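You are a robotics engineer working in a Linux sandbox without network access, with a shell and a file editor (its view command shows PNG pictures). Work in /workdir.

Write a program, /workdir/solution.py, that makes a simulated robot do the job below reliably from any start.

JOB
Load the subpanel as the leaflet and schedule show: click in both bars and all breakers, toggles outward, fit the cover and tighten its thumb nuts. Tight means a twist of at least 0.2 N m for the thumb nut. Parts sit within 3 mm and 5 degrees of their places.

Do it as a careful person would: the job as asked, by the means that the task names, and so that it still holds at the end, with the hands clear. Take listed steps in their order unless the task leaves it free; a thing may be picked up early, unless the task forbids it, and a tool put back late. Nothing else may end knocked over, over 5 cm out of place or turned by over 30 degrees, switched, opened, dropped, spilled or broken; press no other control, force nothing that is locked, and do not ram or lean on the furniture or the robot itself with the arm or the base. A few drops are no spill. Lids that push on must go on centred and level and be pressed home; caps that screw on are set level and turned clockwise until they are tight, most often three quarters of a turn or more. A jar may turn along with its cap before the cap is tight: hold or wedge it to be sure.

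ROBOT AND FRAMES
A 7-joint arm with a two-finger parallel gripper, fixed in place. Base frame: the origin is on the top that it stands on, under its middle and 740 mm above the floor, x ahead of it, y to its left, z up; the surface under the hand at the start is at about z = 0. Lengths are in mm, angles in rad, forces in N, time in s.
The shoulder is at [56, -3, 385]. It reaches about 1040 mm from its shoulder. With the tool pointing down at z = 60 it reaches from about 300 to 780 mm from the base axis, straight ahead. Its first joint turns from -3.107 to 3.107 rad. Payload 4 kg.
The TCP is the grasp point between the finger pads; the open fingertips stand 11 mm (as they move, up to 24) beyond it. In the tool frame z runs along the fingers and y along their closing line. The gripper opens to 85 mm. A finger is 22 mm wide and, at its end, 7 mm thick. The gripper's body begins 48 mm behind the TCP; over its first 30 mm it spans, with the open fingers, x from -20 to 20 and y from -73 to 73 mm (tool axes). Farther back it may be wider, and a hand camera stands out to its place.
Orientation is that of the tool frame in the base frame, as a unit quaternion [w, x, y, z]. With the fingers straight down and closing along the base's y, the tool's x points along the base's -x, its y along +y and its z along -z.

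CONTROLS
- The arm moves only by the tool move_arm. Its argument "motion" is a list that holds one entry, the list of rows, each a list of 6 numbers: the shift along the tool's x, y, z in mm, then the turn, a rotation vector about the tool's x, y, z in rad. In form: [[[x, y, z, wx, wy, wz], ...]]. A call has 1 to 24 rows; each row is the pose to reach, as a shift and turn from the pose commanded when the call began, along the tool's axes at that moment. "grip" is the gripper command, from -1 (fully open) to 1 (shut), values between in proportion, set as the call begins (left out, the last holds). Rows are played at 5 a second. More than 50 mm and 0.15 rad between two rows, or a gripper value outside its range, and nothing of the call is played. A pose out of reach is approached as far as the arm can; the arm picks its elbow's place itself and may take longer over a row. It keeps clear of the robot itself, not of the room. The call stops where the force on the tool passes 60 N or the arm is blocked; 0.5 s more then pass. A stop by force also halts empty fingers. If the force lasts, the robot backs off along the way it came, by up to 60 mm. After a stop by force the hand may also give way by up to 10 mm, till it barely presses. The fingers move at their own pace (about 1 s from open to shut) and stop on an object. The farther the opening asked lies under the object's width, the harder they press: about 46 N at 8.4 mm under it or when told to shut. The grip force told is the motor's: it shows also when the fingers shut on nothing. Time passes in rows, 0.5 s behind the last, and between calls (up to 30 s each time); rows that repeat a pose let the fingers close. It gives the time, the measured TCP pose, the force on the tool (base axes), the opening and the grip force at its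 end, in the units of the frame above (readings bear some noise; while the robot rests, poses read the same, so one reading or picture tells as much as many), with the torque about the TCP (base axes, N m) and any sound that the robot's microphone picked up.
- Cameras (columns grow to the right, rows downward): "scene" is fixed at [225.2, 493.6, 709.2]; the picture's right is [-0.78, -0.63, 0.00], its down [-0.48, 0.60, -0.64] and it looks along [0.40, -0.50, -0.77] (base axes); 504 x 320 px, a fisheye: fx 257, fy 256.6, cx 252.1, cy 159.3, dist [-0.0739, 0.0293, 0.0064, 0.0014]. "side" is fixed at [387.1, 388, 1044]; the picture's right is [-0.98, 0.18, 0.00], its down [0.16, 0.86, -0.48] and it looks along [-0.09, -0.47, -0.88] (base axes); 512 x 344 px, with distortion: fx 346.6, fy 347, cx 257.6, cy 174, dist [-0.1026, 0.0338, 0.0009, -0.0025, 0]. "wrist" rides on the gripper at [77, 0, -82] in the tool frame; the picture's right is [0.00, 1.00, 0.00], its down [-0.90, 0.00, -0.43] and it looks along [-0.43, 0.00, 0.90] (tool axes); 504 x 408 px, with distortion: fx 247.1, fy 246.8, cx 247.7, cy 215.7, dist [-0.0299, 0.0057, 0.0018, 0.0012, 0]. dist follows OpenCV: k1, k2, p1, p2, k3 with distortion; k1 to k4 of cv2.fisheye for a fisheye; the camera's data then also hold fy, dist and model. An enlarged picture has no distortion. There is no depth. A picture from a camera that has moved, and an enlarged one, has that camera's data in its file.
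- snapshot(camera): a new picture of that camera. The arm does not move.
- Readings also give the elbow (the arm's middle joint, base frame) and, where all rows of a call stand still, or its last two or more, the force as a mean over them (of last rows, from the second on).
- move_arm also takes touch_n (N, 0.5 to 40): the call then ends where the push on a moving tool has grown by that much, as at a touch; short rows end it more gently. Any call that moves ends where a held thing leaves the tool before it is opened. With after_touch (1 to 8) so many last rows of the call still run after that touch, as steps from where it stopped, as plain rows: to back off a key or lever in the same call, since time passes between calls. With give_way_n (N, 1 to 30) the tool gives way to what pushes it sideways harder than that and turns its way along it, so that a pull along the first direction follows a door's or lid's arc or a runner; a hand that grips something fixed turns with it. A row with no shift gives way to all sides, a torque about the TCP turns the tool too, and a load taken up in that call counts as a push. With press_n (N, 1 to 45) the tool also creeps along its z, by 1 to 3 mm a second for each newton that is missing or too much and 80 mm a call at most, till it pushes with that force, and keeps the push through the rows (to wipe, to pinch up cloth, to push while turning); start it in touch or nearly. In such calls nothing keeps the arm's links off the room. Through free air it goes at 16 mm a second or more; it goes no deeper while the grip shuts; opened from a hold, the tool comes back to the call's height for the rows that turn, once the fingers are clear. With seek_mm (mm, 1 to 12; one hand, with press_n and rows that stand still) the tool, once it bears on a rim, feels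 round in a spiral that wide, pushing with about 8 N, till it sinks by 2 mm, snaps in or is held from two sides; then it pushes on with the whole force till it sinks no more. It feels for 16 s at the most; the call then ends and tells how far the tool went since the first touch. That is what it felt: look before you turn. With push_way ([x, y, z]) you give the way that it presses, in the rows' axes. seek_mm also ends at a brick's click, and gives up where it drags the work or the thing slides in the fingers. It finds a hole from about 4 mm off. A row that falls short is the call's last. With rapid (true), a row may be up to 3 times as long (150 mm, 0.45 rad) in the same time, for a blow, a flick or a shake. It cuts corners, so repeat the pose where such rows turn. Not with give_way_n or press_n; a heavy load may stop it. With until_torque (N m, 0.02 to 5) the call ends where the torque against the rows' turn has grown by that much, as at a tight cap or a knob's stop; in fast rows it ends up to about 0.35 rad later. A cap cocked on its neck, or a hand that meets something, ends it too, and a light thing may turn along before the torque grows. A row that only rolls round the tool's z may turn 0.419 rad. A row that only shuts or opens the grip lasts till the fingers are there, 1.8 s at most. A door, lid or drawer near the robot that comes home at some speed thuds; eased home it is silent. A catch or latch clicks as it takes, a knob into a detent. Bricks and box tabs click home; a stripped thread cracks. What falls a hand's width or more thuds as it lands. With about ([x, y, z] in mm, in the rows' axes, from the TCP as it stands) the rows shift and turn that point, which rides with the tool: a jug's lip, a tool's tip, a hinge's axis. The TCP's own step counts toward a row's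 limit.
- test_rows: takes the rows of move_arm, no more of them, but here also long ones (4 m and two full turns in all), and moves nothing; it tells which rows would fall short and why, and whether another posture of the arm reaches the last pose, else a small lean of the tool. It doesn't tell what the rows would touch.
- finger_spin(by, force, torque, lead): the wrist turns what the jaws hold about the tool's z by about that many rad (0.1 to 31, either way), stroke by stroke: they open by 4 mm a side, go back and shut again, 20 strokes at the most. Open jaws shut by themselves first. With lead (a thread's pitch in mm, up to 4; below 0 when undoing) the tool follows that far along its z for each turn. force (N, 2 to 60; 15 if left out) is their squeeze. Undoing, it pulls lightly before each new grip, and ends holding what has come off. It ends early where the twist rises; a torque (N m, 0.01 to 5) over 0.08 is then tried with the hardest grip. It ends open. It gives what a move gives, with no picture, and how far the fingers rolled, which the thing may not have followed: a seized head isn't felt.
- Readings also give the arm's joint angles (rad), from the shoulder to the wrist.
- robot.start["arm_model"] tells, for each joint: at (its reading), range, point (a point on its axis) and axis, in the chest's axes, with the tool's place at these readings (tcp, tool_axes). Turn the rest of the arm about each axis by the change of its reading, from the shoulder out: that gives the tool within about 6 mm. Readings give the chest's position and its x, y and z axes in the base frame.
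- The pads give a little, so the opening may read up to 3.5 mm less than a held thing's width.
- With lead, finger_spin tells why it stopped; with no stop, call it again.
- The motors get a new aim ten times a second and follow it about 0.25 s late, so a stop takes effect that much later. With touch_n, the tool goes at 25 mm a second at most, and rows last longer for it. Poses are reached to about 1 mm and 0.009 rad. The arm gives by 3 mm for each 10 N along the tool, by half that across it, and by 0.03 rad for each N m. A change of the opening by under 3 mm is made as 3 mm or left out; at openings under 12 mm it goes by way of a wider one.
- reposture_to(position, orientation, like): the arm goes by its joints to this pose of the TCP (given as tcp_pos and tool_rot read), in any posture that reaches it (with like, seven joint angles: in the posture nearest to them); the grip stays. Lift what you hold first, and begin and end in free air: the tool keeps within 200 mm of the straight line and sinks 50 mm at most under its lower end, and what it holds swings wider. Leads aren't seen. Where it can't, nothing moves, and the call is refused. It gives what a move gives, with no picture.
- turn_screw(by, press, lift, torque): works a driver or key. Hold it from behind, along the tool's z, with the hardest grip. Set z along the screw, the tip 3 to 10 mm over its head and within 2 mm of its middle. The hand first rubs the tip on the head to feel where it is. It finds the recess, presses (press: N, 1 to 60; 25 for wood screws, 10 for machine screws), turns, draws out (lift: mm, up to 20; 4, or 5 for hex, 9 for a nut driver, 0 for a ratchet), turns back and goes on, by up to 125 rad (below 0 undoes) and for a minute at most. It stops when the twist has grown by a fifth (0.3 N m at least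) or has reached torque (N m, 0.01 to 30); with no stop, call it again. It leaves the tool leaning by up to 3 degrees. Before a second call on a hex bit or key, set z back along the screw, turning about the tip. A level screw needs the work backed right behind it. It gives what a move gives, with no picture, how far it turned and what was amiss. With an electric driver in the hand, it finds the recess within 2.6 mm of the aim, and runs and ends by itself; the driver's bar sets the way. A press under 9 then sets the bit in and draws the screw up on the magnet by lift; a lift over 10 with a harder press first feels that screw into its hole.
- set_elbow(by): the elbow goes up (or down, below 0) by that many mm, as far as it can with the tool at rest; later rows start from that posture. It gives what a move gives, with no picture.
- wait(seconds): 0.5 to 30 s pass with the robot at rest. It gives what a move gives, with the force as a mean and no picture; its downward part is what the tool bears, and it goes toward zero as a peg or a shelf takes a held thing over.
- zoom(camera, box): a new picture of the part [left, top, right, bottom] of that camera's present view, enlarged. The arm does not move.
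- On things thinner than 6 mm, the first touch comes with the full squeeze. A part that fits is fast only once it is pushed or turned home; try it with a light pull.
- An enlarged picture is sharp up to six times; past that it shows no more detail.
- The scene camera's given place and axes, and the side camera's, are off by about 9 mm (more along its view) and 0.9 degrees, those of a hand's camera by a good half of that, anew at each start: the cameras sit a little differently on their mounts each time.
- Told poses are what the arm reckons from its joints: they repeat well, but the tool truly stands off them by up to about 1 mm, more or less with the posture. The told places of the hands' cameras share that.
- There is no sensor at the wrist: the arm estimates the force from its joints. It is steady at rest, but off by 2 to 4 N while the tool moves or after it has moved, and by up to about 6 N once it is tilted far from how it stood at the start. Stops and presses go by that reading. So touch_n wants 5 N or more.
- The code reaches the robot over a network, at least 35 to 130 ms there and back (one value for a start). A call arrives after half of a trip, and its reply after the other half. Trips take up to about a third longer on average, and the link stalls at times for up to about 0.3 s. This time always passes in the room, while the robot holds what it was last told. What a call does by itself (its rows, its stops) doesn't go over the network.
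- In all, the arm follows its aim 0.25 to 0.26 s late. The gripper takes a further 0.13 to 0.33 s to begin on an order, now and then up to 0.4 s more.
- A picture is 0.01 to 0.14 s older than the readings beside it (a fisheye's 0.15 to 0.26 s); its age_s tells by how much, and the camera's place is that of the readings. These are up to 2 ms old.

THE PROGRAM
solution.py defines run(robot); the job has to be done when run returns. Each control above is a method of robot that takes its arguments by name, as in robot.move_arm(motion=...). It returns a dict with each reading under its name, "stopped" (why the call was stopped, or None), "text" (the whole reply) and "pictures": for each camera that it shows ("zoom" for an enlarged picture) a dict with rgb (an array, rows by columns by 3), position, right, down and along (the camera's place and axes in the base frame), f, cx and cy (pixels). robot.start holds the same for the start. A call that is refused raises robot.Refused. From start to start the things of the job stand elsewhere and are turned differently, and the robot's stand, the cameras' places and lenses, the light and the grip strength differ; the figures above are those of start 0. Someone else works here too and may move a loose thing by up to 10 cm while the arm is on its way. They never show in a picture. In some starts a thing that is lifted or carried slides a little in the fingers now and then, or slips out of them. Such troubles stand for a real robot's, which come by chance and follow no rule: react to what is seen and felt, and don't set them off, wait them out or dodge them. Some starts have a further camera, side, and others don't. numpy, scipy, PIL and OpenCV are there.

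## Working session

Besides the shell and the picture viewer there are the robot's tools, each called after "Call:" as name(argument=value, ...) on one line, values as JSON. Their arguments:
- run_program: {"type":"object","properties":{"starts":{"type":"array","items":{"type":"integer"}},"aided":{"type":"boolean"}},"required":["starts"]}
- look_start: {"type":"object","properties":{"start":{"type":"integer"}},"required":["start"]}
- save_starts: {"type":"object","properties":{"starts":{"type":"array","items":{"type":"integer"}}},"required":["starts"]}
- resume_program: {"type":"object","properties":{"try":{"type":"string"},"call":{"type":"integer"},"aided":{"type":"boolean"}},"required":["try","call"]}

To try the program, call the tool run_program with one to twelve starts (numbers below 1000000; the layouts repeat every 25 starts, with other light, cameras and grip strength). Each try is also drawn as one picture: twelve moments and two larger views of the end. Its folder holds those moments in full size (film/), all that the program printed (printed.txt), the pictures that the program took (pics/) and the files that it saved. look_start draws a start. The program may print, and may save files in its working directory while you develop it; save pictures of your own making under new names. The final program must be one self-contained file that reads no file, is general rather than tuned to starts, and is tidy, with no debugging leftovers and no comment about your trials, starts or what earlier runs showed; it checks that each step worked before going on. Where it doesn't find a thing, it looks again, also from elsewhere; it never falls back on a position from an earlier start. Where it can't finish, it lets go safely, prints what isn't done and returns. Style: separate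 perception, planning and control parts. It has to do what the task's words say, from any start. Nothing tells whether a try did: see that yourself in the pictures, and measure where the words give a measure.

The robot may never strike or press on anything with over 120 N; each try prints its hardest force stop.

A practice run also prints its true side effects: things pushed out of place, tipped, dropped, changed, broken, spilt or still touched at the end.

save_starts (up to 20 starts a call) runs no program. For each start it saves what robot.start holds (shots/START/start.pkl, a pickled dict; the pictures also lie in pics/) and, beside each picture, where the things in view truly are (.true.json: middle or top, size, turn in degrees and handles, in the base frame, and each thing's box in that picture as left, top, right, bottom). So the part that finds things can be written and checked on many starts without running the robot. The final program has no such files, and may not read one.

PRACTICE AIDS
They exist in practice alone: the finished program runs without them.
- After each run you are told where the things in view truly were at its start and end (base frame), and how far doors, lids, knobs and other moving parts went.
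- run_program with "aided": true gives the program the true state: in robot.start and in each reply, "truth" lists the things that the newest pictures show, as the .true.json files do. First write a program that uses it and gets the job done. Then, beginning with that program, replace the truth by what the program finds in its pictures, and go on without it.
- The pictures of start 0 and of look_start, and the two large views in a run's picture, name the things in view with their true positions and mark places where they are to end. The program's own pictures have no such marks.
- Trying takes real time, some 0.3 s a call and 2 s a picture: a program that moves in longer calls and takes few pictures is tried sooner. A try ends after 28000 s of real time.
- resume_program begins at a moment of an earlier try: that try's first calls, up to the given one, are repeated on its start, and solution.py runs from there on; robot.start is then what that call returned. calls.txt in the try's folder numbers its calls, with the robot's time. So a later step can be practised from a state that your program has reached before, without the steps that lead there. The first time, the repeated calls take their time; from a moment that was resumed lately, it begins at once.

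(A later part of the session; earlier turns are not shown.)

View /workdir/tmp/m.png

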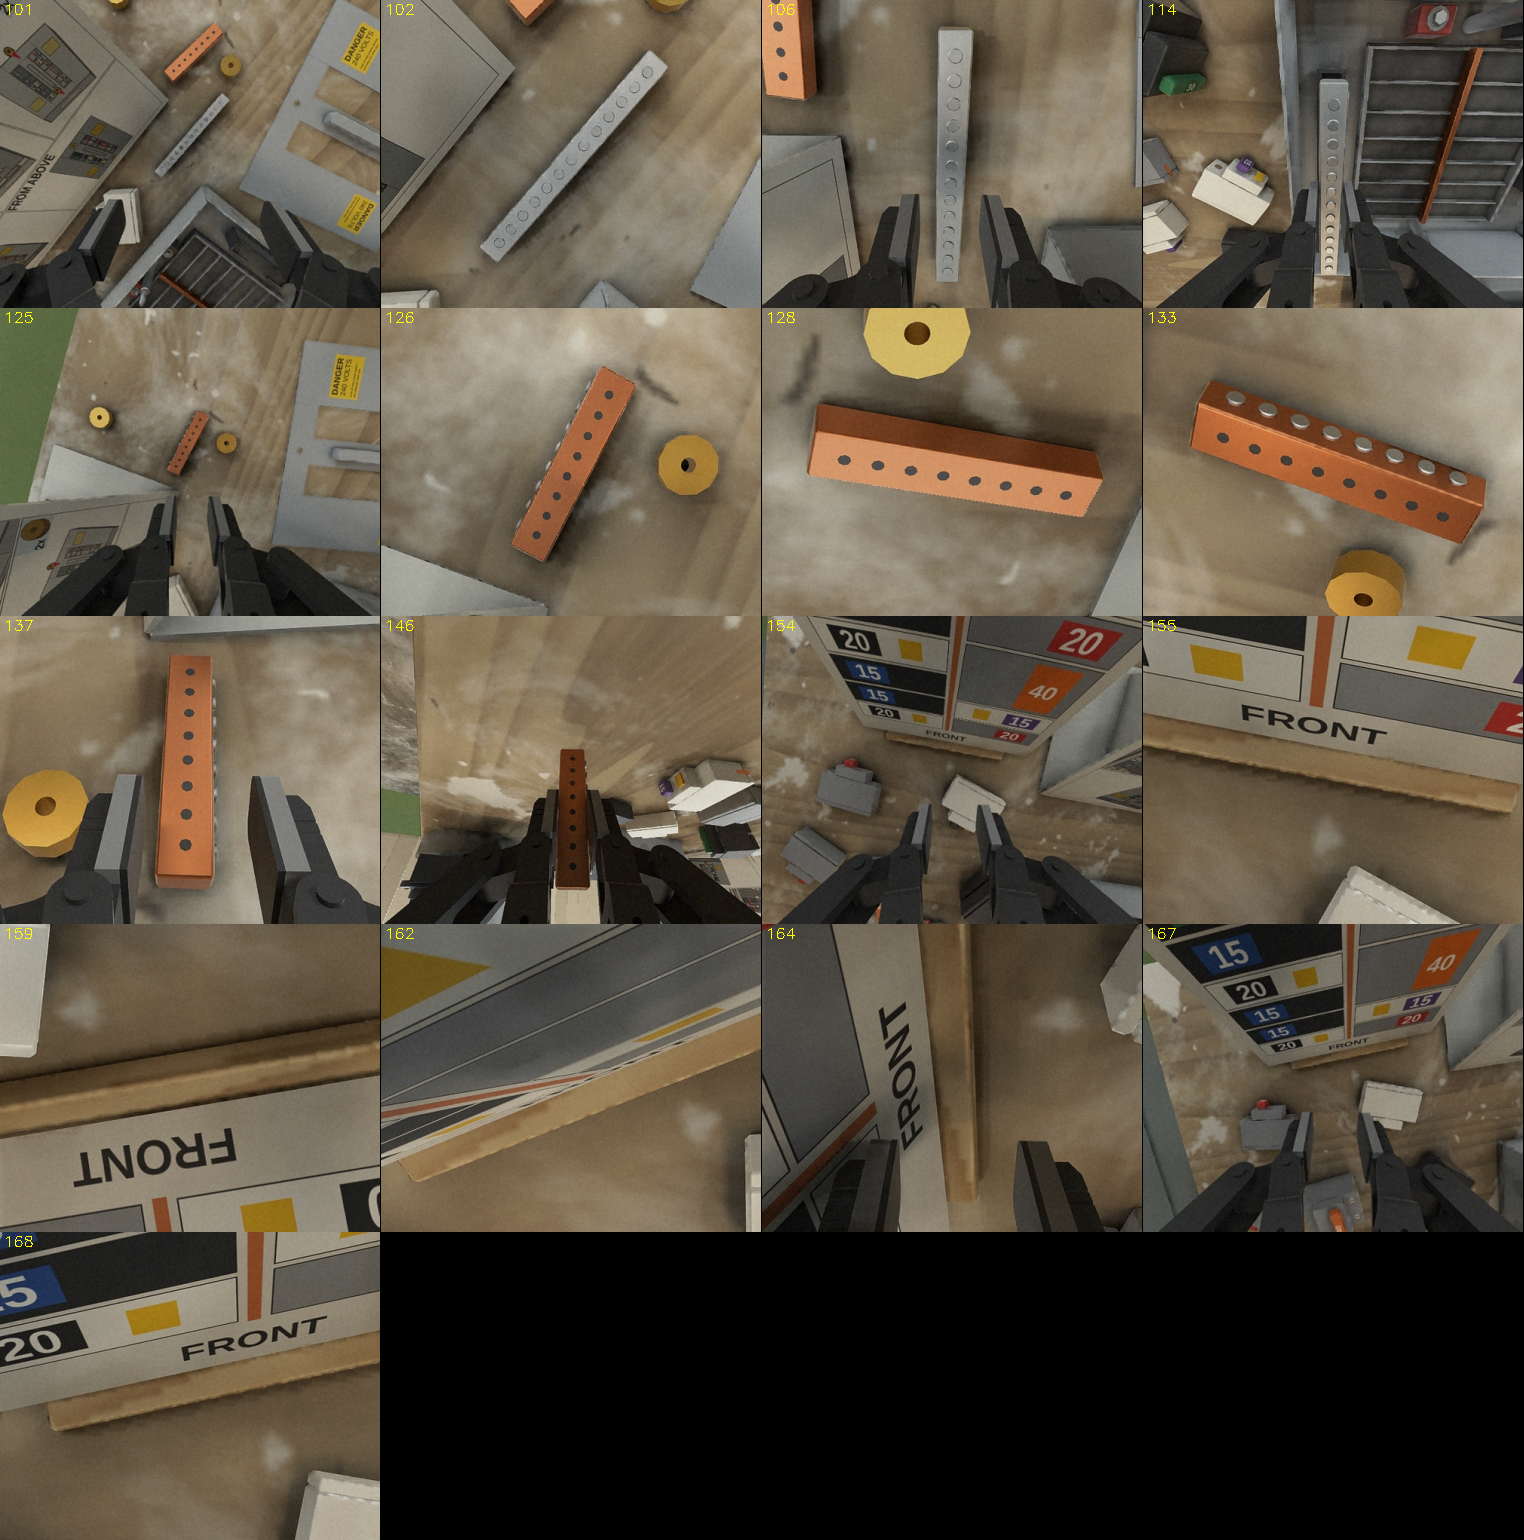

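```bash
cd /workdir; cat src/d_search.py
```

```text
# ======================================================================================
# Perception: searching the table for things
# ======================================================================================

def shade(rgb):
    """Lightness, warmth (red over blue) and greenness of colours, each on a log scale."""
    return np.log(np.asarray(rgb, np.float32) + 8) @ np.float32([[1 / 3, 1, -0.5], [1 / 3, 0, 1], [1 / 3, -1, -0.5]])


def table_shade(views):
    """The shade of the wooden top, which makes up the warmer part of the ground round the robot."""
    ground = np.array([radius * heading(angle) for radius in range(200, 600, 20) for angle in range(-90, 90, 3)])
    shades = np.vstack([shade(view.colours(ground[view.shows(ground, Boxes())])) for view in views])
    return np.median(shades[shades[:, 1] > np.percentile(shades[:, 1], 45)], axis=0)


class PlanMap:
    """The edges and tints that several pictures agree on, as seen from straight above, level by level."""
    WAYS = 12
    GREY, NOT_GREY, WARM, NOT_WARM = range(WAYS, WAYS + 4)

    def __init__(self, views, table, low, high, cell, blockers=Boxes()):
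        self.views, self.table, self.blockers = views, table, blockers
        self.low, self.cell = np.array(low[:2], float), cell
        self.size = ((np.array(high[:2]) - self.low) / cell).astype(int) // 4 * 4
        self.levels = {}

    def layer(self, view, height):
        """One picture laid flat at this height: edge directions (as doubled angles), warmth and weight."""
        columns, rows = ((np.arange(n // 4) * 4 + 1.5) * self.cell + start for n, start in zip(self.size, self.low))
        points = np.stack(np.meshgrid(columns, rows, height), -1)[:, :, 0]
        steepness = unit(view.eye - points)[..., 2]
        usable = view.frames(points, 6) & (steepness > 0.55)
        if not usable.any():
            return 0.0
        usable[usable] = ~(view.fingers.grown(3) + self.blockers).hide(points[usable], view.eye)
        weight = cv2.erode((usable * steepness ** 4).astype(np.float32), np.ones((2, 2)))
        pixels, weight = (cv2.resize(a.astype(np.float32), self.size) for a in (view.project(points), weight))
        per_cell = self.cell * view.focal[0] / (view.eye[2] - height)
        flat = view.sample(cv2.GaussianBlur(view.tone, (0, 0), 0.4 * per_cell), pixels)
        dx, dy = cv2.Sobel(flat, -1, 1, 0, scale=1 / 8), cv2.Sobel(flat, -1, 0, 1, scale=1 / 8)
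        xx, yy, xy = (cv2.transform(a * b, np.ones((1, 3))) for a, b in ((dx, dx), (dy, dy), (dx, dy)))
        energy = xx + yy + 0.45 ** 2
        warmth = 2 * np.log(flat[..., 0] / flat[..., 2]) - self.table[1]
        return np.stack([(xx - yy) / energy, 2 * xy / energy, warmth, np.ones_like(xx)]) * weight

    def level(self, height):
        """Votes (up to 100) in each cell for an edge facing each of the ways, and for the tints."""
        if height not in self.levels:
            total = np.zeros((4, *self.size[::-1]), np.float32)
            for view in self.views:
                total += self.layer(view, height)
            cos, sin, warmth, sure = total / (total[3] + 0.03)
            doubled = 2 * np.pi * np.arange(self.WAYS) / self.WAYS
            edges = [np.maximum(cos * np.cos(a) + sin * np.sin(a), -0.2) for a in doubled]
            grey, warm = (np.clip(10 * sign * warmth - 1.4, -1, 1) * sure for sign in (-1, 1))
            self.levels[height] = [(100 * image).astype(np.int16) for image in edges + [grey, -grey, warm, -warm]]
        return self.levels[height]

    def match(self, shape, rest, count):
        """The most likely poses of a shape that rests like this."""
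        points, facing, tint = plan_marks(shape, rest)
        levels = [self.level(int(round(z / 8) * 8)) for z in points[:, 2]]
        radius = np.linalg.norm(points[:, :2], axis=1).max()
        pad = int(radius / self.cell) + 2
        padded = {id(level): [np.pad(image, pad) for image in level] for level in {id(l): l for l in levels}.values()}
        width, depth = self.size
        best, best_yaw = np.zeros((depth, width), np.int16), np.zeros((depth, width), np.float32)
        for yaw in np.arange(-180, 180, np.degrees(1.5 * self.cell / radius)):
            cells = np.rint(apply(turn(Z, yaw), points)[:, :2] / self.cell).astype(int) + pad
            ways = np.rint((facing + np.radians(yaw)) / np.pi * self.WAYS).astype(int) % self.WAYS
            votes = np.zeros_like(best)
            for level, channel, (u, v) in zip(levels, np.where(tint, tint, ways), cells):
                votes += padded[id(level)][channel][v:v + depth, u:u + width]
            best_yaw[votes > best] = yaw
            np.maximum(best, votes, out=best)
        found = []
        for _ in range(count):
            v, u = np.unravel_index(best.argmax(), best.shape)
            if best[v, u] < 15 * len(points):
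                break
            pose = shift(*(self.low + self.cell * np.array([u, v])), 0) @ turn(Z, best_yaw[v, u]) @ rest
            found.append(Fit(pose, best[v, u] / 100 / len(points)))
            cv2.circle(best, (int(u), int(v)), int(max(0.3 * radius, 12) / self.cell), 0, -1)
        return found


def plan_marks(shape, rest):
    """What a resting shape shows from above: points, with the way that the edge there faces or
    else the tint to be found there. Points just round the shape are to show the table."""
    def some(rows, count):
        return np.resize(dice.permutation(rows), (count * bool(len(rows)), 5))

    dice = np.random.default_rng(0)
    points, tangents = apply(rest, shape.points), shape.tangents @ rest[:3, :3].T
    upper = shape.outline & (abs(tangents[:, 2]) < 0.1) & (points[:, 2] > 1)
    for side in range(0, 360, 90):
        eye = apply(inverse(rest), 5000 * Z + 100 * heading(side))
        upper &= ~shape.body.grown(-0.15).hide(shape.sharp + 0.5 * rest[2, :3], eye)
    marks = [some(np.column_stack([points, np.arctan2(tangents[:, 0], -tangents[:, 1]), 0 * upper])[upper], 96)]

    body, margin = shape.body.at(rest), 2 + 0.03 * shape.radius
    spots = dice.uniform(-1, 1, (3000, 3)) * (shape.radius + 4 * margin) * (X + Y)
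    tops = spots + body.top(spots)[:, None] * Z
    around = np.array([body.top(spots + margin * k * heading(a)) > 0 for k in (1, 3) for a in range(0, 360, 45)])
    warm = (shape.warm.at(rest).distance(tops) < 1.5).any(0)
    inner = around[:8].all(0) & (tops[:, 2] > 0)
    beside = around[8:].any(0) & ~around[:8].any(0) & (tops[:, 2] == 0)
    outside = PlanMap.NOT_GREY if (inner & ~warm).any() else PlanMap.NOT_WARM
    for chosen, tint in ((inner & ~warm, PlanMap.GREY), (inner & warm, PlanMap.WARM), (beside, outside)):
        marks.append(some(np.column_stack([tops, 0 * warm, tint + 0 * warm])[chosen], 32))
    marks = np.vstack(marks)
    return marks[:, :3], marks[:, 3], marks[:, 4].astype(int)


class SpaceMap:
    """Votes throughout a space for edges that the known solids don't account for, and for blank
    faces where those should show edges. With them a shape is found at any height and slant."""
    RISE, LEVELS, SLANTS = 8, 18, 260
    BLANK = PlanMap.WAYS

    def __init__(self, views, table, low, high, cell, solids):
        known = Shape(solids[np.linalg.norm(solids.half, axis=1) < 300], step=4)
        plans = [PlanMap(pictures, table, low, high, cell, solids)
                 for pictures in (views, [view.sketch(known) for view in views])]
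        heights = self.RISE * np.arange(self.LEVELS)
        seen, due = (np.stack([plan.level(height)[:self.BLANK] for height in heights], 1) for plan in plans)
        edges = np.maximum(seen, -10) * (1 - np.clip(due / 100, 0, 1))
        self.votes = np.vstack([edges, [np.minimum(due.max(0), 50) - seen.max(0)]]).astype(np.int16)
        self.low, self.cell = plans[0].low, np.array([cell, cell, self.RISE])

    def match(self, shape):
        """For each way that the shape may be turned, the pose that suits best; the likeliest first."""
        pad, found = (shape.radius / self.cell).astype(int) + 2, []
        padded = np.pad(self.votes, [(0, 0)] + [(n, n) for n in pad[::-1]])
        padded[:, :pad[2]] = -100
        _, height, depth, width = np.subtract(self.votes.shape, (0, 4, 0, 0))
        for k in range(self.SLANTS):
            slant = np.degrees(np.arccos(1 - (2 * k + 1) / self.SLANTS))
            rest = turn(Y, slant) @ turn(Z, 137.5 * k) @ shift(-shape.middle)
            points, facing = space_marks(shape, rest)
            for yaw in np.arange(0, 360, np.degrees(1.7 * self.cell[0] / shape.radius)):
                cells = np.rint(apply(turn(Z, yaw), points) / self.cell).astype(int) + pad
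                ways = np.rint((facing + np.radians(yaw)) / np.pi * PlanMap.WAYS).astype(int) % PlanMap.WAYS
                votes = np.zeros((height, depth, width), np.int16)
                for channel, (u, v, w) in itertools.zip_longest(ways, cells.tolist(), fillvalue=self.BLANK):
                    votes += padded[channel, w:w + height, v:v + depth, u:u + width]
                spot = np.unravel_index(votes.argmax(), votes.shape)[::-1] * self.cell + [*self.low, 0]
                found.append(Fit(shift(spot) @ turn(Z, yaw) @ rest, votes.max() / np.sqrt(len(points))))
        return [each.pose for each in sorted(found, key=lambda each: -each.score)]


def space_marks(shape, rest):
    """What a slanting shape shows from above: points on its edges and then on its faces, and the ways
    that the edges face."""
    def thinned(points, share):
        return np.unique(np.rint(points[:, :2] / (share * shape.radius)), axis=0, return_index=True)[1]

    eye, tangents = shape.middle + 5000 * rest[2, :3], shape.tangents @ rest[:3, :3].T
    seen = shape.outline & (abs(tangents[:, 2]) < 0.75)
    seen &= ~shape.body.grown(-0.15).hide(shape.sharp + 0.5 * rest[2, :3], eye)
    edges = apply(rest, shape.points[seen])
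    faces = np.vstack([shape.body.faces(share)[0] for share in (0.25, 0.5, 0.75)])
    faces = apply(rest, faces[~shape.body.hide(faces, eye)])
    faces = faces[np.linalg.norm((faces[:, None] - edges)[..., :2], axis=2).min(1) > 5]
    some = thinned(edges, 0.16)
    return np.vstack([edges[some], faces[thinned(faces, 0.2)]]), np.arctan2(tangents[:, 0], -tangents[:, 1])[seen][some]


def shown_share(view, shape, pose, blockers):
    return view.shows(apply(pose, shape.points[::len(shape.points) // 30 + 1]) + 0.5 * Z, blockers).mean()


def covered(view, points, blockers):
    """Tells round which points on the table a picture shows enough to find a part there."""
    framed = np.all([view.shows(points + 30 * heading(angle), Boxes()) for angle in range(0, 360, 90)], axis=0)
    return framed & view.shows(points, blockers) & (unit(view.eye - points)[:, 2] > 0.72)


def best_views(views, shape, pose, blockers, count=3):
    """The pictures that show most of a thing, and most sharply."""
    worth = np.array([shown_share(view, shape, pose, blockers) ** 2 / view.grain(pose[:3, 3]) for view in views])
    return [views[i] for i in np.argsort(-worth)[:count] if worth[i] > 0.15 * worth.max()]


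def face_shades(boxes, share, solids, views, steepest=-0.5):
    """The shades that pictures show on the faces of some boxes; `steepest` leaves out upright faces."""
    points, normals = boxes.faces(share)
    shades = [np.zeros((0, 3))]
    for view in views:
        facing = points[((unit(view.eye - points) * normals).sum(1) > 0.35) & (normals[:, 2] > steepest)]
        shades.append(shade(view.colours(facing[view.shows(facing, solids)])))
    return np.vstack(shades)


def breaker_misfits(model, pose, views, blockers, table):
    """How badly the colours of body and toggle suit each kind of breaker of this width."""
    boxes = model.shape.body.at(pose)
    body = face_shades(boxes[:2], 0.6, boxes + blockers, views, steepest=0.5)
    toggle = np.vstack([face_shades(boxes[2:3], share, boxes + blockers, views) for share in (0.45, 0.7)])
    toggle = toggle[np.argsort(toggle[:, 0])[:len(toggle) // 2]]        # the lighter half may be its numerals
    misfits = {}
    for kind in (kind for kind in KINDS if kind.model is model):
        misfits[kind] = abs(np.median(body[:, 0]) - table[0] - kind.lightness) if len(body) else 0.5
        if len(body) and len(toggle):
            seen, due = np.array([np.median(toggle, 0) - np.median(body, 0), kind.toggle]) * [0.4, 1, 2]
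            misfits[kind] += np.linalg.norm(seen - due * np.clip(seen @ due / (due @ due), 0.6, 1.6))
        else:
            misfits[kind] += 0.25
    return misfits


def screw_evidence(shape, pose, views, blockers):
    """Above 0 where the pictures show screws on the bar's top or a plain bottom, below 0 for the opposite."""
    along = np.arange(5 - shape.high[1], shape.high[1] - 5, 0.5).reshape(-1, 20)
    evidence = 0.0
    for view, (height, sign) in itertools.product(views, ((17.6, 1), (-0.2, -1))):
        points = apply(pose, along[..., None] * Y + height * Z)
        slant = sign * unit(view.eye - points[:, 10]) @ pose[:3, 2]
        usable = (slant > 0.3) & (view.grain(points[0, 0]) < 2.2 * slant)
        usable &= view.shows(points[:, 0], blockers) & view.shows(points[:, -1], blockers)
        if usable.sum() >= 3:
            profile = shade(view.colours(points[usable])).mean(0)
            ripple = np.linalg.norm(np.fft.rfft(profile, axis=0)[1:4]) / 10
            evidence += sign * np.clip(np.log(ripple / 0.025), -1, 1)
    return evidence


@dataclass(eq=False)
class Part:
    model: Model
    pose: np.ndarray
    score: float = 0.0
    misfits: dict = field(default_factory=dict)     # how badly it suits each kind
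    grain: float = np.inf                           # mm per pixel in the sharpest picture of it
    screws: float = 0.0                             # how clearly a bar's screws were seen

    @property
    def kind(self):
        return min(self.misfits, key=self.misfits.get)

    @property
    def merit(self):
        """The score, less for the small and plain shapes that also fit the features of other things."""
        return self.score * {LONG: 0.6, SHORT: 0.6, KNOB: 0.45}.get(self.model, 1)

    @property
    def sharp(self):
        return self.grain < (1.5 if self.model is PLATE else 1.0)

    @property
    def certain(self):
        """Whether it was seen so well that no other kind comes near, nor is a bar's top in doubt."""
        best, second, *_ = *sorted(self.misfits.values()), np.inf
        return self.score > SURE and second > best + 0.15 and (self.model not in BARS or self.screws > 0.8)

    @property
    def lodged(self):
        """Whether it lies on or against something, and not flat on the table."""
        return abs(self.pose[2, :3]).max() < 0.999 or self.body.corners()[:, 2].min() > 3.5

    @property
    def middle(self):
        return apply(self.pose, self.model.shape.middle)

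    @property
    def body(self):
        return self.model.shape.body.at(self.pose)

    @property
    def hull(self):
        """The body, with the cover counted as one block."""
        return box(145, 125, (0, 18)).at(self.pose) if self.model is PLATE else self.body


def leading(guesses):
    """The guesses that are promising and not far behind a rival at the same spot."""
    middles, scores = np.array([guess.middle[:2] for guess in guesses]), np.array([guess.score for guess in guesses])
    return [guess for guess, middle in zip(guesses, middles)
            if guess.score > max(0.3, scores[np.linalg.norm(middles - middle, axis=1) < 25].max() - 0.12)]


def judge(model, guess, views, blockers, table):
    """Fits a part near the guess. But for its toggle, a breaker has the same outline either way round."""
    views = best_views(views, model.shape, guess, blockers)
    yaws = (0, 180) if model in BREAKERS else (0,)
    return max((score_part(model, guess @ turn(Z, yaw), views, blockers, table) for yaw in yaws),
               key=lambda part: part.score)


def score_part(model, guess, views, blockers, table):
    """The part that fits near the guess, scored by its edges and its colours."""
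    shape = model.shape
    found = fit(shape, guess, views, FLAT, 5, blockers)
    if model is KNOB:       # only its collar tells which way up a nut lies, and from above that may show faintly
        other = fit(shape, found.pose @ NUT_OVER, views, FLAT, 5, blockers)
        found = other if other.weight > (1 - 0.25 * found.pose[2, 2]) * found.weight + 20 else found
    part = Part(model, found.pose, misfits={kind: 0.0 for kind in KINDS if kind.model is model})
    shades = face_shades(part.body[:2] if model in BREAKERS else part.body, 0.7, part.body + blockers, views)
    if found.score > 0.2 and len(shades):
        tint = [0, 1, model is KNOB] if len(shape.warm) else [0, -1, 0]     # brass that glares turns yellow
        tinted = (shades - table) @ tint > 0.08
        part.score = found.score * min(1, found.seen / 0.2) * min(1, tinted.mean() / 0.7)
        part.grain = min(view.grain(part.middle) for view in views)
    if part.score and model in BREAKERS:
        part.misfits = breaker_misfits(model, part.pose, views, blockers, table)
        part.score -= 0.25 * min(part.misfits[part.kind], 0.8)
    if part.score and model in BARS:
        part.screws = screw_evidence(shape, part.pose, views, blockers)
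        if part.screws < 0:
            part.pose, part.screws = part.pose @ about(8.5 * Z, turn(Y, 180)), -part.screws
    return part


class Scene:
    """What is known of the worktop: the panel, the boards behind it, and the parts."""
    FAMILIES = ((PLATE,), BREAKERS, (LONG,), (SHORT,), (KNOB,))

    def __init__(self, table):
        self.table = table
        self.panel, self.boards = None, {}
        self.loose, self.fitted = [], []
        self.vanished = []      # parts that were no longer where they had been seen

    def fixtures(self):
        return solid(STAND, FENCE.at(self.panel), *(shape.body.at(pose) for shape, pose in self.boards.items()))

    def solids(self, without=None):
        """Everything that is known to be there; `without` is a part, or a model for all of its parts."""
        parts = [part.body for part in self.loose + self.fitted if without not in (part, part.model)]
        return solid(self.fixtures(), *parts, PANEL.body.at(self.panel))

    def assembly(self):
        """The shape of the panel with the parts that are in it, but for the nuts."""
        parts = solid(*(part.body for part in self.fitted if part.model is not KNOB)).at(inverse(self.panel))
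        return Shape(PANEL.body + parts, step=7, bevel=0.35, drawn=PANEL.drawn + parts)

    def count_fitted(self, part, seat):
        part.pose = seat
        self.loose.remove(part)
        self.fitted.append(part)

    def lose(self, part, spot):
        """Notes that a part fell near this spot."""
        part.pose = shift((spot - part.middle) * (X + Y)) @ part.pose
        self.loose.remove(part)
        self.vanished.append(part)

    def hiding_places(self, kind, farther):
        """Spots where a missing part may lie on or against something, the likeliest last."""
        spots = [self.panel[:3, 3], *[part.middle for part in self.vanished if part.kind is kind][-2:]]
        return [spots[-1] + 160 * heading(angle) for angle in range(45, 360, 90)] if farther else spots

    def move_panel(self, pose):
        """Takes over a newer sighting of the panel, which stays flat on the table."""
        pose = flattened(pose)
        for part in self.fitted:
            part.pose = pose @ inverse(self.panel) @ part.pose
        self.panel = pose

    def track_panel(self, views, reach=0):
        """Refits the panel, if the pictures show it well. With a `reach`, only a shove of about that size counts."""
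        shape, steps = self.assembly(), np.arange(-reach, reach + 1, 20)
        fits = [fit(shape, self.panel @ shift(x, y, 0), views, FLAT, 12 if reach else 5) for x in steps for y in steps]
        found = max(fits, key=lambda each: each.weight)
        shoved = abs(PANEL_HULL.at(found.pose).corners() - PANEL_HULL.at(self.panel).corners()).max()
        if found.score > LIKELY and found.seen > 0.1 * len(views) and shoved > reach / 12:
            self.move_panel(found.pose)

    def region(self):
        corners = box(630, (-400, 440), 0).at(self.panel).corners()
        return np.maximum(corners.min(0)[:2], REACH[0]), np.minimum(corners.max(0)[:2], REACH[1])

    def ground(self):
        """Points all over the part of the worktop where something may lie within reach."""
        points = apply(self.panel, [(x, y, 10) for x in range(-600, 601, 40) for y in range(-340, 421, 40)])
        taken = (self.fixtures() + PANEL_HULL.at(self.panel)).distance(points).min(0) < 15
        return points[~taken & (np.linalg.norm((points - SHOULDER)[:, :2], axis=1) < 900)]

    def candidates(self, kind, doubtful):
        """The loose parts that are of this kind, or may be for all that was seen of them."""
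        family = next(family for family in self.FAMILIES if kind.model in family)
        return [part for part in self.loose
                if part.kind is kind or part.model in family and (doubtful or not part.sharp)]

    def panel_guesses(self, views):
        return [found.pose for found in PlanMap(views, self.table, *REACH, 5.0).match(PANEL, SAME, 3)]

    def find_boards(self, views):
        """Looks for the leaflet and the schedule, which stand behind the panel and face its front."""
        guesses = [self.panel @ shift(x, y, 0) for x in range(-500, 501, 40) for y in range(200, 321, 40)]
        self.boards = {}
        for shape in (LEAFLET, SCHEDULE_BOARD):
            blockers = self.fixtures() + PANEL_HULL.at(self.panel)
            fits = [fit(shape, guess, best_views(views, shape, guess, blockers, 2), FLAT, 30, blockers)
                    for guess, gap in zip(guesses, shape.body.gaps(guesses, blockers)) if gap > -15]
            found = max(fits, key=lambda each: each.weight, default=Fit(SAME))
            if found.score > 0.35:
                self.boards[shape] = found.pose

    def track(self, views):
        """Refits the loose parts in view, and drops those that are no longer there."""
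        for part in self.loose:
            blockers = self.solids(without=part)
            if max(shown_share(view, part.model.shape, part.pose, blockers) for view in views) > 0.75:
                now = judge(part.model, part.pose, views, blockers, self.table)
                if now.score > LIKELY and now.grain < 1.5 * part.grain:
                    vars(part).update(vars(now))
                elif now.score < UNLIKELY:
                    self.vanished.append(part)
        self.loose = [part for part in self.loose if part not in self.vanished]

    def search(self, views, low, high, models, thorough=False):
        """Adds the parts of these models that the pictures show in a region, or corrects them.
        A thorough search also tries the places and the ways to lie that only a mishap brings about."""
        fixed, plan = self.fixtures() + PANEL_HULL.at(self.panel), None
        for family in self.FAMILIES:
            if not any(model in models and self.due(model) for model in family):
                continue
            if PLATE in family:
                self.search_map(PlanMap(views, self.table, low, high, 5.0, fixed), family, thorough)
            else:
                plan = plan or PlanMap(views, self.table, low, high, 3.0, fixed if thorough else fixed + self.cover())
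                self.search_map(plan, family, thorough)
        for model in MODELS:
            if sum(part.model is model and part.score > SURE for part in self.loose) >= self.due(model):
                self.loose = [part for part in self.loose if part.model is not model or part.score > SURE]

    def search_space(self, views, low, high, place, needed):
        """Adds and returns a part for this place that lies anyhow on or against the known things, if there is one.
        The cover is taken to lie handle up, and nuts don't count against it, for its labels can pass for them."""
        def refit(pose):
            return fit(shape, fit(shape, pose, views, ANY_WAY, 5, solids).pose, views, ANY_WAY, 3, solids)

        def rests(poses, leeway):
            upright = (poses[..., 2, 2] > 0) | (model is not PLATE)
            return upright & (abs(shape.body.gaps(poses, solids + TABLE)) < leeway)

        model, shape = place.kind.model, place.kind.model.shape
        solids = self.solids(without=KNOB if model is PLATE else None)
        solids = solids[solids.distance((low + high)[None] / 2)[:, 0] < np.linalg.norm(high - low)]
        space = SpaceMap(views, self.table, low, high, max(3.0, shape.radius / 25), solids)
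        guesses = np.array(space.match(shape)[:3000])
        guesses = [*guesses[rests(guesses, 8)][:120], *place.seats(self.panel)[:2]]
        fits = sorted(map(refit, guesses), key=lambda each: -each.weight)[:10]
        fits += [refit(each.pose @ about(shape.middle, turn(axis, 180))) for each in fits for axis in (X, Y, Z)]
        found = max((each for each in fits if rests(each.pose, 3.5)), key=lambda each: each.weight, default=Fit(SAME))
        needed = 0.6 if model is PLATE else needed      # the open panel has the cover's outline too
        if found.score > needed and (part := score_part(model, found.pose, views, solids, self.table)).score > UNLIKELY:
            self.loose = [other for other in self.loose if part.body.gaps(SAME, other.body)[0] > -5] + [part]
            return part
        return None

    def due(self, model):
        """How many parts of this model are still to be fitted."""
        return sum(place.kind.model is model for place in PLACES) - sum(part.model is model for part in self.fitted)

    def cover(self):
        return solid(*(part.hull for part in self.loose if part.model is PLATE))

    def unusual_rests(self, model):
        """How else a part may lie: as after a fall, or as it had been set down when it went missing."""
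        missing = [part.pose for part in self.vanished if part.model is model and not part.lodged][-1:]
        usual = model.lying + model.fallen
        return (*model.fallen, *(pose for pose in missing if all(tip[2, :3] @ pose[2, :3] < 0.9 for tip in usual)))

    def search_map(self, plan, family, thorough):
        guesses = [Part(model, found.pose, found.score) for model in family
                   for rest in model.rests(model.lying + self.unusual_rests(model) * thorough)
                   for found in plan.match(model.shape, rest, 20 if family is BREAKERS else 6)]
        rivals = {}
        for guess in leading([guess for guess in guesses if guess.body.gaps(SAME, plan.blockers)[0] > -7]):
            beside = [part.body for part in self.loose if part.body.gaps(SAME, guess.body)[0] > -4]
            part = judge(guess.model, guess.pose, plan.views, solid(plan.blockers, *beside), self.table)
            rivals[part] = np.clip(guess.score - LIKELY, 0, 0.17) * (family is BREAKERS)
        for part in sorted(rivals, key=lambda rival: -rival.score):
            on_cover = part.model is not PLATE and part.body.gaps(SAME, self.cover())[0] < -3
            needed = SURE if on_cover else LIKELY - rivals[part]        # less where the plan speaks strongly for it
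            if part.score > needed and part.body.gaps(SAME, plan.blockers)[0] > -3:
                self.admit(replace(part, pose=shift(2 * on_cover * Z) @ part.pose))

    def admit(self, part):
        """Takes a sighting in, unless it overlaps a part that is better founded."""
        clashes = [other for other in self.loose if part.body.gaps(SAME, other.body)[0] < -4
                   or part.model is other.model is PLATE]
        if all(part.merit > other.merit and part.grain < 1.5 * other.grain for other in clashes):
            self.loose = [other for other in self.loose if other not in clashes] + [part]


SURE, LIKELY, UNLIKELY = 0.5, 0.33, 0.2     # scores
PLAINLY, FAINTLY = 0.47, 0.4                # scores at which a part that may lie anyhow counts as seen
REACH = (-450, -950), (950, 950)
```

```bash
cd /workdir; cat src/b_things.py
```

```text
# ======================================================================================
# The robot's and the job's things
# ======================================================================================

FULL_OPENING = 85.0
CAMERA_ON_TOOL = frame([76.9, 0, -81.4], Y, np.array([-0.4303, 0, 0.9027]))


def fingertip(opening):
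    """How far the fingertips stand beyond the TCP: they swing forward as they close."""
    return np.sqrt(57.5 ** 2 - (opening / 2 - 5.5) ** 2) - 33.2


def link(a, b, half_width, half_thickness):
    """A finger link between two (y, z) points of the tool frame."""
    a, b = np.array([0, *a]), np.array([0, *b])
    return box(half_width, half_thickness, np.linalg.norm(b - a) / 2).at(frame((a + b) / 2, X, b - a))


@lru_cache(maxsize=None)
def fingers(opening):
    pad, tip = opening / 2, fingertip(opening)
    swing = np.arccos((pad - 5.5) / 57.5) - 0.98
    knuckle = (30.6 + 31.8 * np.cos(swing), 31.8 * np.sin(swing) - 83.3)
    return mirrored(solid(
        box(11, (pad, pad + 7.5), (tip - 15, tip)),
        box(11, (pad, pad + 13), (tip - 38, tip - 15)),
        box(14, (pad + 1, pad + 15), (tip - 52, tip - 37)),
        link((pad + 8, tip - 42), (pad + 30, tip - 51), 14, 7),
        link((13, -78), (pad + 8, tip - 44), 20, 6),
        link((pad + 26, tip - 51), knuckle, 14, 7),
        box(14, (25, knuckle[0] + 7), (-95, knuckle[1] + 5))), Y)


def pinched(width):
    """The room just inside the pads, where there must be nothing but the part that they hold."""
    return mirrored(box(11, (width / 2 - 3, width / 2), (fingertip(width) - 38, fingertip(width))), Y)


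@lru_cache(maxsize=None)
def hand(opening):
    """Fingers, palm, camera and wrist in the tool frame."""
    return fingers(opening) + solid(box(30, 38, (-90, -64)), box(39, 39, (-150, -90)), box(42, 42, (-350, -150)),
                                    box((35, 102), 26, (-135, -70)), box((35, 85), 46, (-185, -145)))


class Shape:
    """A solid with points along the edges that a camera can see on it: those of its boxes, and
    rings (middle, radius, normal). `warm` is the part that is copper or yellow; the rest is grey."""

    def __init__(self, body, step, bevel=0.0, rings=(), drawn=None, warm=Boxes()):
        self.body, self.warm = body, warm
        self.drawn = body if drawn is None else drawn
        corners = body.corners()
        self.low, self.high = corners.min(0), corners.max(0)
        self.middle, self.radius = (self.low + self.high) / 2, np.linalg.norm(self.high - self.low) / 2
        rows = [self.box_edges(step, bevel)] + [self.ring_edge(step, *ring) for ring in rings]
        self.sharp, self.points, pieces, self.discs = (np.vstack(column) for column in zip(*rows))
        self.tangents, self.lengths = unit(pieces), np.linalg.norm(pieces, axis=1)
        self.outline = ~self.discs.any(1)       # `discs` holds radius times normal for the small rings

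    def box_edges(self, step, bevel):
        rows = []
        for middle, half, axes in zip(self.drawn.middle, self.drawn.half, self.drawn.axes):
            for along, s, t in itertools.product(range(3), (-1, 1), (-1, 1)):
                count = int(2 * (half[along] - 1) / step + 0.6)
                u, v = s * axes[:, along - 1], t * axes[:, along - 2]
                for k in range(count):
                    run = (half[along] - 1) * ((2 * k + 1) / count - 1)
                    rows.append([middle + run * axes[:, along] + half[along - 1] * u + half[along - 2] * v,
                                 axes[:, along] * 2 * half[along] / count, u, v])
        point, piece, u, v = np.reshape(rows, (-1, 4, 3)).transpose(1, 0, 2)
        filled = sum((self.drawn.distance(point + 0.2 * (s * u + t * v)) == 0).any(0).astype(int)
                     for s, t in itertools.product((-1, 1), (-1, 1)))
        rounded = point - bevel * (u + v) * (filled == 1)[:, None]
        keep = filled % 2 == 1
        return point[keep], rounded[keep], piece[keep], 0 * point[keep]

    @staticmethod
    def ring_edge(step, middle, radius, normal=Z):
        pose = frame(middle, Y, normal)
        angles = np.linspace(0, 360, max(6, int(2 * np.pi * radius / step)), endpoint=False)
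        points = apply(pose, [radius * heading(angle) for angle in angles])
        pieces = np.cross(normal, points - middle) * 2 * np.pi / len(angles)
        return points, points, pieces, np.tile(normal * radius * (radius < 5), (len(angles), 1))


# The panel's frame: x to the right, y to the back where the lugs are, origin under its middle.
PITCH, COLUMN, SLOT_FLOOR = 25.4, 41.5, 14.0
BAR_COLUMN, BAR_FLOOR, SCREW_PITCH = 113.0, 38.0, 10.16
STUD, STUD_TOP, COVER_SEAT = 107.0, 84.0, 66.0
THREAD = 6.1        # so many turns, of 1 mm each, take a thumb nut home


def bar_holder(x, half_length):
    lips = mirrored(mirrored(box((7.7, 10.2), (20, half_length + 3.1), (BAR_FLOOR, 41.7)), X)
                    + box(7.7, (half_length + 0.7, half_length + 3.1), (BAR_FLOOR, 41.7)), Y)
    return (box(10.2, half_length + 3.1, (4, BAR_FLOOR)) + lips).at(shift(x, 0, 0))


def panel_shape():
    walls = mirrored(box((142.3, 144.8), 124.8, (4, 65.6)), X) + mirrored(box(142.3, (122.3, 124.8), (4, 65.6)), Y)
    slots = solid(box(84, 91, (4, SLOT_FLOOR)), mirrored(box((80.3, 84), 90, (SLOT_FLOOR, 21.4)), X),
                  *[box(80.3, (k * PITCH - 1, k * PITCH + 1), (SLOT_FLOOR, 18.8)) for k in np.arange(-3.5, 4)])
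    bus = box(2.4, 89.5, (SLOT_FLOOR, 25.4))
    body = solid(box(144.8, 124.8, (0, 4)), walls, slots, bus, bar_holder(-BAR_COLUMN, 70),
                 bar_holder(BAR_COLUMN, 45), mirrored(box((27.3, 52.3), (98, 115), (4, 29)), X))
    studs = mirrored(box(5.5, (STUD - 5.5, STUD + 5.5), (4, COVER_SEAT))
                     + box(3, (STUD - 3, STUD + 3), (COVER_SEAT, STUD_TOP)), Y)
    return Shape(body + studs + mirrored(box((33, 47), (100, 114), (29, 35)), X), step=9, drawn=body, warm=bus)


def cover_shape():
    plate = solid(mirrored(box((64.1, 145), 125, (0, 2)), X), mirrored(box(64.1, (91, 125), (0, 2)), Y),
                  box(19.1, 91, (0, 2)))
    holes = [(np.array([0, side * STUD, 2.0]), 3.9) for side in (-1, 1)]
    return Shape(plate + box(8, 66, (2, 18)), step=8, rings=holes, drawn=plate)


def breaker_shape(poles):
    """Origin under its middle; the toggle sits toward +x, which is to face outward."""
    half = poles * PITCH / 2 - 0.3
    feet = [box(38, (y - 11, y + 11), (0, 5.4)) for y in PITCH * (np.arange(poles) - (poles - 1) / 2)]
    body = solid(box(38, half, (5.4, 44)), box(21, half, (44, 58)), box((1.2, 13.9), half - 4.3, (58, 68)), *feet)
    return Shape(body, step=4, bevel=0.35)


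def bar_shape(length, terminals, copper):
    """Origin under its middle, long along y, the screws on top and the wire holes in the sides."""
    body, rings = box(7, length / 2, (0, 17)), []
    for y in SCREW_PITCH * (np.arange(terminals) - (terminals - 1) / 2):
        rings += [(np.array([0, y, 18]), 2.9)] + [(np.array([x, y, 8.5]), 1.9, X) for x in (-7, 7)]
    return Shape(body + box(3, length / 2 - 6, (17, 18)), step=4, bevel=0.15, rings=rings, drawn=body,
                 warm=body if copper else Boxes())


def nut_shape():
    """A head with flats on a narrow collar."""
    body = solid(*[part.at(turn(Z, angle)) for part in (box(13, 3.4, (4, 15)), box(7.8, 2, (0, 4)))
                   for angle in range(0, 180, 30)])
    rings = [(15 * Z, 13.3), (4 * Z, 13.3), (4 * Z, 8.0), (0 * Z, 8.0), (15 * Z, 3.3), (0 * Z, 3.3)]
    return Shape(body, step=2.5, drawn=Boxes(), rings=rings, warm=body)


def board_shape(width, span, lean, foot, printed):
    """A sheet that leans back from its foot, which is the origin, with printed fields."""
    sheet = box(width / 2, span, (-3, 0)).at(turn(X, 90 - lean))
    return Shape(sheet + foot, step=10, drawn=sheet + printed.at(turn(X, 90 - lean)))


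PANEL, COVER, NUT = panel_shape(), cover_shape(), nut_shape()
SINGLE, DOUBLE = breaker_shape(1), breaker_shape(2)
LONG_BAR, SHORT_BAR = bar_shape(140, 13, copper=False), bar_shape(90, 8, copper=True)
LEAFLET = board_shape(420, (8, 308), 30, box(210, (5, 190), (0, 4)), box(200, (102, 189), (0, 0.3)))
STAND = solid(box((-90, 121), (-130, 216), (67, 101)), box(22, 22, (101, 1200)).at(shift(-55, 161, 0)),
              *[box(127, 34, (0, 67)).at(turn(Z, angle)) for angle in range(0, 180, 30)],
              box(50, 50, (101, 440)).at(shift(60, 0, 0)))
TABLE = box(2000, 2000, (-50, -1))
PANEL_HULL = box(144.8, 124.8, (0, 65.6))
# The work keeps within this far of the panel, which stands in the middle of the worktop.
FENCE = mirrored(box((670, 2000), 2000, (0, 1200)), X) + mirrored(box(670, (540, 2000), (0, 1200)), Y)


def resting(shape, tip):
    """The pose in which the shape, tipped over like this, lies on the table above the origin."""
    corners = apply(tip, shape.body.corners())
    middle = (corners.min(0) + corners.max(0)) / 2
    return shift(-middle[0], -middle[1], -corners[:, 2].min()) @ tip


@dataclass(eq=False)
class Grip:
    pose: np.ndarray        # of the tool, in the part's frame
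    width: float
    drawback: float = 0.0
    firm: bool = True       # whether the part can be pressed home by it
    play: float = 0.0       # how much wider the part may come to lie askew between the pads

    def opening(self, in_panel=False):
        """How far the fingers stand open to come to the part and to leave it."""
        return int(min(self.width + max(6 if in_panel else 12, self.play + 7), FULL_OPENING))


def pinches(closing, width, toward_hand, tip, drawback=0.0, firm=True):
    """The two grips, one for each side of the camera, that put the fingertips' middle at `tip`."""
    return [Grip(frame(tip + fingertip(width) * toward_hand, side * np.cross(closing, toward_hand), -toward_hand),
                 width, drawback, firm) for side in (1, -1)]


def sine_cosine(degrees):
    return np.sin(np.radians(degrees)), np.cos(np.radians(degrees))


def breaker_grips(shape):
    """By the ends of the raised block, either within its width, to go in beside a neighbour, or
    clear of the table when it lies on its side; or else by the body or a shoulder."""
    half, grips = shape.high[1], pinches(X, 42, Z, 45.7 * Z)
    for side, angle in itertools.product((-1, 1), (8, 15, 22, 30, 37)):
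        sin, cos = sine_cosine(angle)
        across = min(0, half - 1.7 - 11 * cos - 12.3 * sin / cos)
        grips += pinches(X, 42, side * sin * Y + cos * Z, side * across * Y + (45.7 + 11 * sin) * Z, 0.5 * sin * cos)
    for side, angle in itertools.product((-1, 1), range(0, 136, 15)):
        sin, cos = sine_cosine(angle)
        across = max(3.5 - half + 11 * abs(cos), half - 25)
        if 15 <= angle <= 105:
            tip = side * across * Y + (45.7 + 11 * sin + 1.3 * max(0, -cos) * (half - across)) * Z
            grips += pinches(X, 42, side * sin * Y + cos * Z, tip, 0.5 * abs(cos))
        grips += pinches(X, 76, side * sin * Y + cos * Z, side * across * Y + 26 * Z, 0.8, False)
        grips += pinches(Y, 2 * half, side * sin * X + cos * Z, 12 * side * sin * X + (26 + 10 * cos) * Z, 0.8, False)
    for side, end, angle in itertools.product((-1, 1), (-1, 1), range(0, 76, 15)):
        sin, cos = sine_cosine(angle)
        tip = end * (23 + 11 * cos) * X + side * max(3.5 - half + 11 * sin, half - 25) * Y + 22 * Z
        grips += pinches(Z, 44, end * sin * X + side * cos * Y, tip, 1.2, False)
    return grips


def bar_grips(shape):
    """By the sides from above, which fits into the holder, or from below, or by top and bottom."""
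    grips, end = [], shape.high[1] - 12
    for angle, along in itertools.product(range(-60, 61, 15), (-end, -16, 0, 16, end)):
        sin, cos = sine_cosine(angle)
        rise, drawback = 11 * abs(sin), 0.6 * sin ** 2 + abs(along) / 40
        grips += pinches(X, 14, sin * Y + cos * Z, (along - 4 * sin) * Y + (4.5 + rise) * Z, drawback, abs(along) < 20)
        grips += pinches(X, 14, sin * Y - cos * Z, (along - 4 * sin) * Y + (12.5 - rise) * Z, drawback, False)
        for side in (-1, 1):
            tip = (along - 4 * sin) * Y + side * (rise - 4.5) * X + 9 * Z
            grips += pinches(Z, 18, sin * Y + side * cos * X, tip, drawback, False)
    return grips


def tilted_grips(width, height, tilts, yaws, lead=4):
    """Grips from above across x, the fingertips' lowest corner at this height. The more they are tilted,
    the farther past the middle they reach, by `lead`."""
    grips = []
    for tilt, yaw in itertools.product(tilts, yaws):
        (sin, cos), spin = sine_cosine(tilt), turn(Z, yaw)
        tip = -np.clip(lead * sin, -7, 7) * Y + (height + 11 * abs(sin)) * Z
        grips += pinches(apply(spin, X), width, apply(spin, sin * Y + cos * Z), apply(spin, tip), 2 * sin ** 2)
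    return grips


def nut_grips():
    """Across its flats, from either end. The most tilted ones turn it over, by way of standing it on its rim."""
    def family(height, tilts):
        return [grip for tilt in (0, *tilts, *np.negative(tilts))
                for grip in tilted_grips(25, height, [tilt], range(0, 180, 30), max(4, abs(tilt) / 11))]

    return family(4, (10, 20, 30, 38, 45, 60, 90)) + [
        replace(grip, pose=NUT_OVER @ grip.pose, firm=False) for grip in family(2.8, (20, 55, 65))]


@dataclass(eq=False)
class Model:
    """A shape of part, with the ways that it can be gripped, lie on the table, and be turned in its place."""
    shape: Shape
    grips: list
    hover: float                # how far over its place it is held to be measured
    yaws: tuple = (0,)
    lying: tuple = (SAME,)      # how it may be found
    fallen: tuple = ()          # how else it may lie after a fall
    parked: tuple = (SAME,)     # how it may be set down
    lookalikes: tuple = ()      # moves after which it looks much the same

    def rests(self, tips):
        return [resting(self.shape, tip) for tip in tips]


ON_SIDE, ON_END, OVER = (turn(X, 90), turn(X, -90)), (turn(Y, 90), turn(Y, -90)), turn(X, 180)
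NUT_OVER = about(NUT.middle, OVER)
ONE_POLE, TWO_POLE = (Model(shape, breaker_grips(shape), 76, (0,), (SAME, *ON_SIDE), ON_END, (SAME, *ON_SIDE),
                            (turn(Z, 180),)) for shape in (SINGLE, DOUBLE))
LONG, SHORT = (Model(shape, bar_grips(shape), 45, (0, 180), (SAME, ON_END[0]), (), (SAME, OVER, *ON_END, *ON_SIDE),
                     [shift(k * SCREW_PITCH * Y) for k in (-3, -2, -1, 1, 2, 3)]) for shape in (LONG_BAR, SHORT_BAR))
PLATE = Model(COVER, tilted_grips(16, 4.5, range(-40, 41, 10), [0]), 32, (0, 180))
KNOB = Model(NUT, nut_grips(), 42, range(0, 360, 30), (SAME,), (ON_SIDE[0],), (SAME, OVER, *ON_SIDE, *ON_END),
             (NUT_OVER,))
BREAKERS, BARS = (ONE_POLE, TWO_POLE), (LONG, SHORT)
MODELS = (PLATE, *BREAKERS, *BARS, KNOB)


@dataclass(eq=False)
class Kind:
    """A kind of part. Breakers differ in how light the body is against the table, and in the
    toggle's shade against the body."""
    name: str
    model: Model
    lightness: float = None
    toggle: tuple = None


DRYER = Kind('dryer breaker', TWO_POLE, -0.55, (0.12, -0.05, 0.3))
RANGE = Kind('range breaker', TWO_POLE, 0.13, (-0.32, 0.97, -0.04))
FIFTEEN = Kind('15 A breaker', ONE_POLE, -0.55, (0.21, -0.49, -0.08))
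TWENTY = Kind('20 A breaker', ONE_POLE, 0.13, (-0.45, 0.74, -0.29))
GROUND_FAULT = Kind('ground fault breaker', ONE_POLE, 0.5, (-1.3, 0.0, 0.0))
ARC_FAULT = Kind('arc fault breaker', ONE_POLE, 0.5, (-0.76, -0.14, -0.23))
NEUTRAL_BAR, GROUND_BAR = Kind('neutral bar', LONG), Kind('ground bar', SHORT)
PANEL_COVER, THUMB_NUT = Kind('cover', PLATE), Kind('thumb nut', KNOB)
KINDS = [DRYER, RANGE, FIFTEEN, TWENTY, GROUND_FAULT, ARC_FAULT, NEUTRAL_BAR, GROUND_BAR, PANEL_COVER, THUMB_NUT]


@dataclass(eq=False)
class Place:
    """Where a part belongs, in the panel's frame."""
    kind: Kind
    pose: np.ndarray
    where: str

    def seats(self, panel):
        """The poses that its part may have there."""
        return [panel @ self.pose @ turn(Z, yaw) for yaw in self.kind.model.yaws]


def column(name, side, kinds):
    """The places of one column of the schedule, from the lugs to the front, toggles outward."""
    places, edge = [], 3.5 * PITCH
    for number, kind in enumerate(kinds, 1):
        width = PITCH * (2 if kind.model is TWO_POLE else 1)
        pose = shift(side * COLUMN, edge - width / 2, SLOT_FLOOR) @ turn(Z, 90 - 90 * side)
        places.append(Place(kind, pose, f'{name} column, place {number}'))
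        edge -= width
    return places


# In the leaflet's order.
PLACES = [Place(NEUTRAL_BAR, shift(-BAR_COLUMN, 0, BAR_FLOOR), 'left holder'),
          Place(GROUND_BAR, shift(BAR_COLUMN, 0, BAR_FLOOR), 'right holder'),
          *column('left', -1, [DRYER, FIFTEEN, GROUND_FAULT, FIFTEEN, FIFTEEN, GROUND_FAULT]),
          *column('right', 1, [TWENTY, ARC_FAULT, TWENTY, RANGE, ARC_FAULT, TWENTY]),
          Place(PANEL_COVER, shift(0, 0, COVER_SEAT), 'on the studs'),
          Place(THUMB_NUT, shift(0, STUD, COVER_SEAT + 2), 'back stud'),
          Place(THUMB_NUT, shift(0, -STUD, COVER_SEAT + 2), 'front stud')]


def schedule_entry(place):
    """The field that the schedule shows for a breaker, and the label in it."""
    side, (_, along, _) = np.sign(place.pose[0, 3]), place.pose[:3, 3]
    half = 1.083 * place.kind.model.shape.high[1] - 0.4
    entry = box((5 * side, 99 * side), half, (0, 0.3)) + box((55 * side, 89 * side), half - 5, (0.3, 0.6))
    return entry.at(shift(0, 135.5 + 1.083 * along, 0))


SCHEDULE_BOARD = board_shape(220, (15, 315), 25, box(80, (-8, 70), (0, 20)),
                             solid(*(schedule_entry(place) for place in PLACES if place.kind.model in BREAKERS)))
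# What shows of the loaded panel through the cover.
LOADED = Shape(solid(*(place.kind.model.shape.body.at(place.pose) for place in PLACES if place.kind.model in BREAKERS)),
               step=5, bevel=0.35, rings=[(np.array([0, side * STUD, STUD_TOP]), 3.0) for side in (-1, 1)])
```

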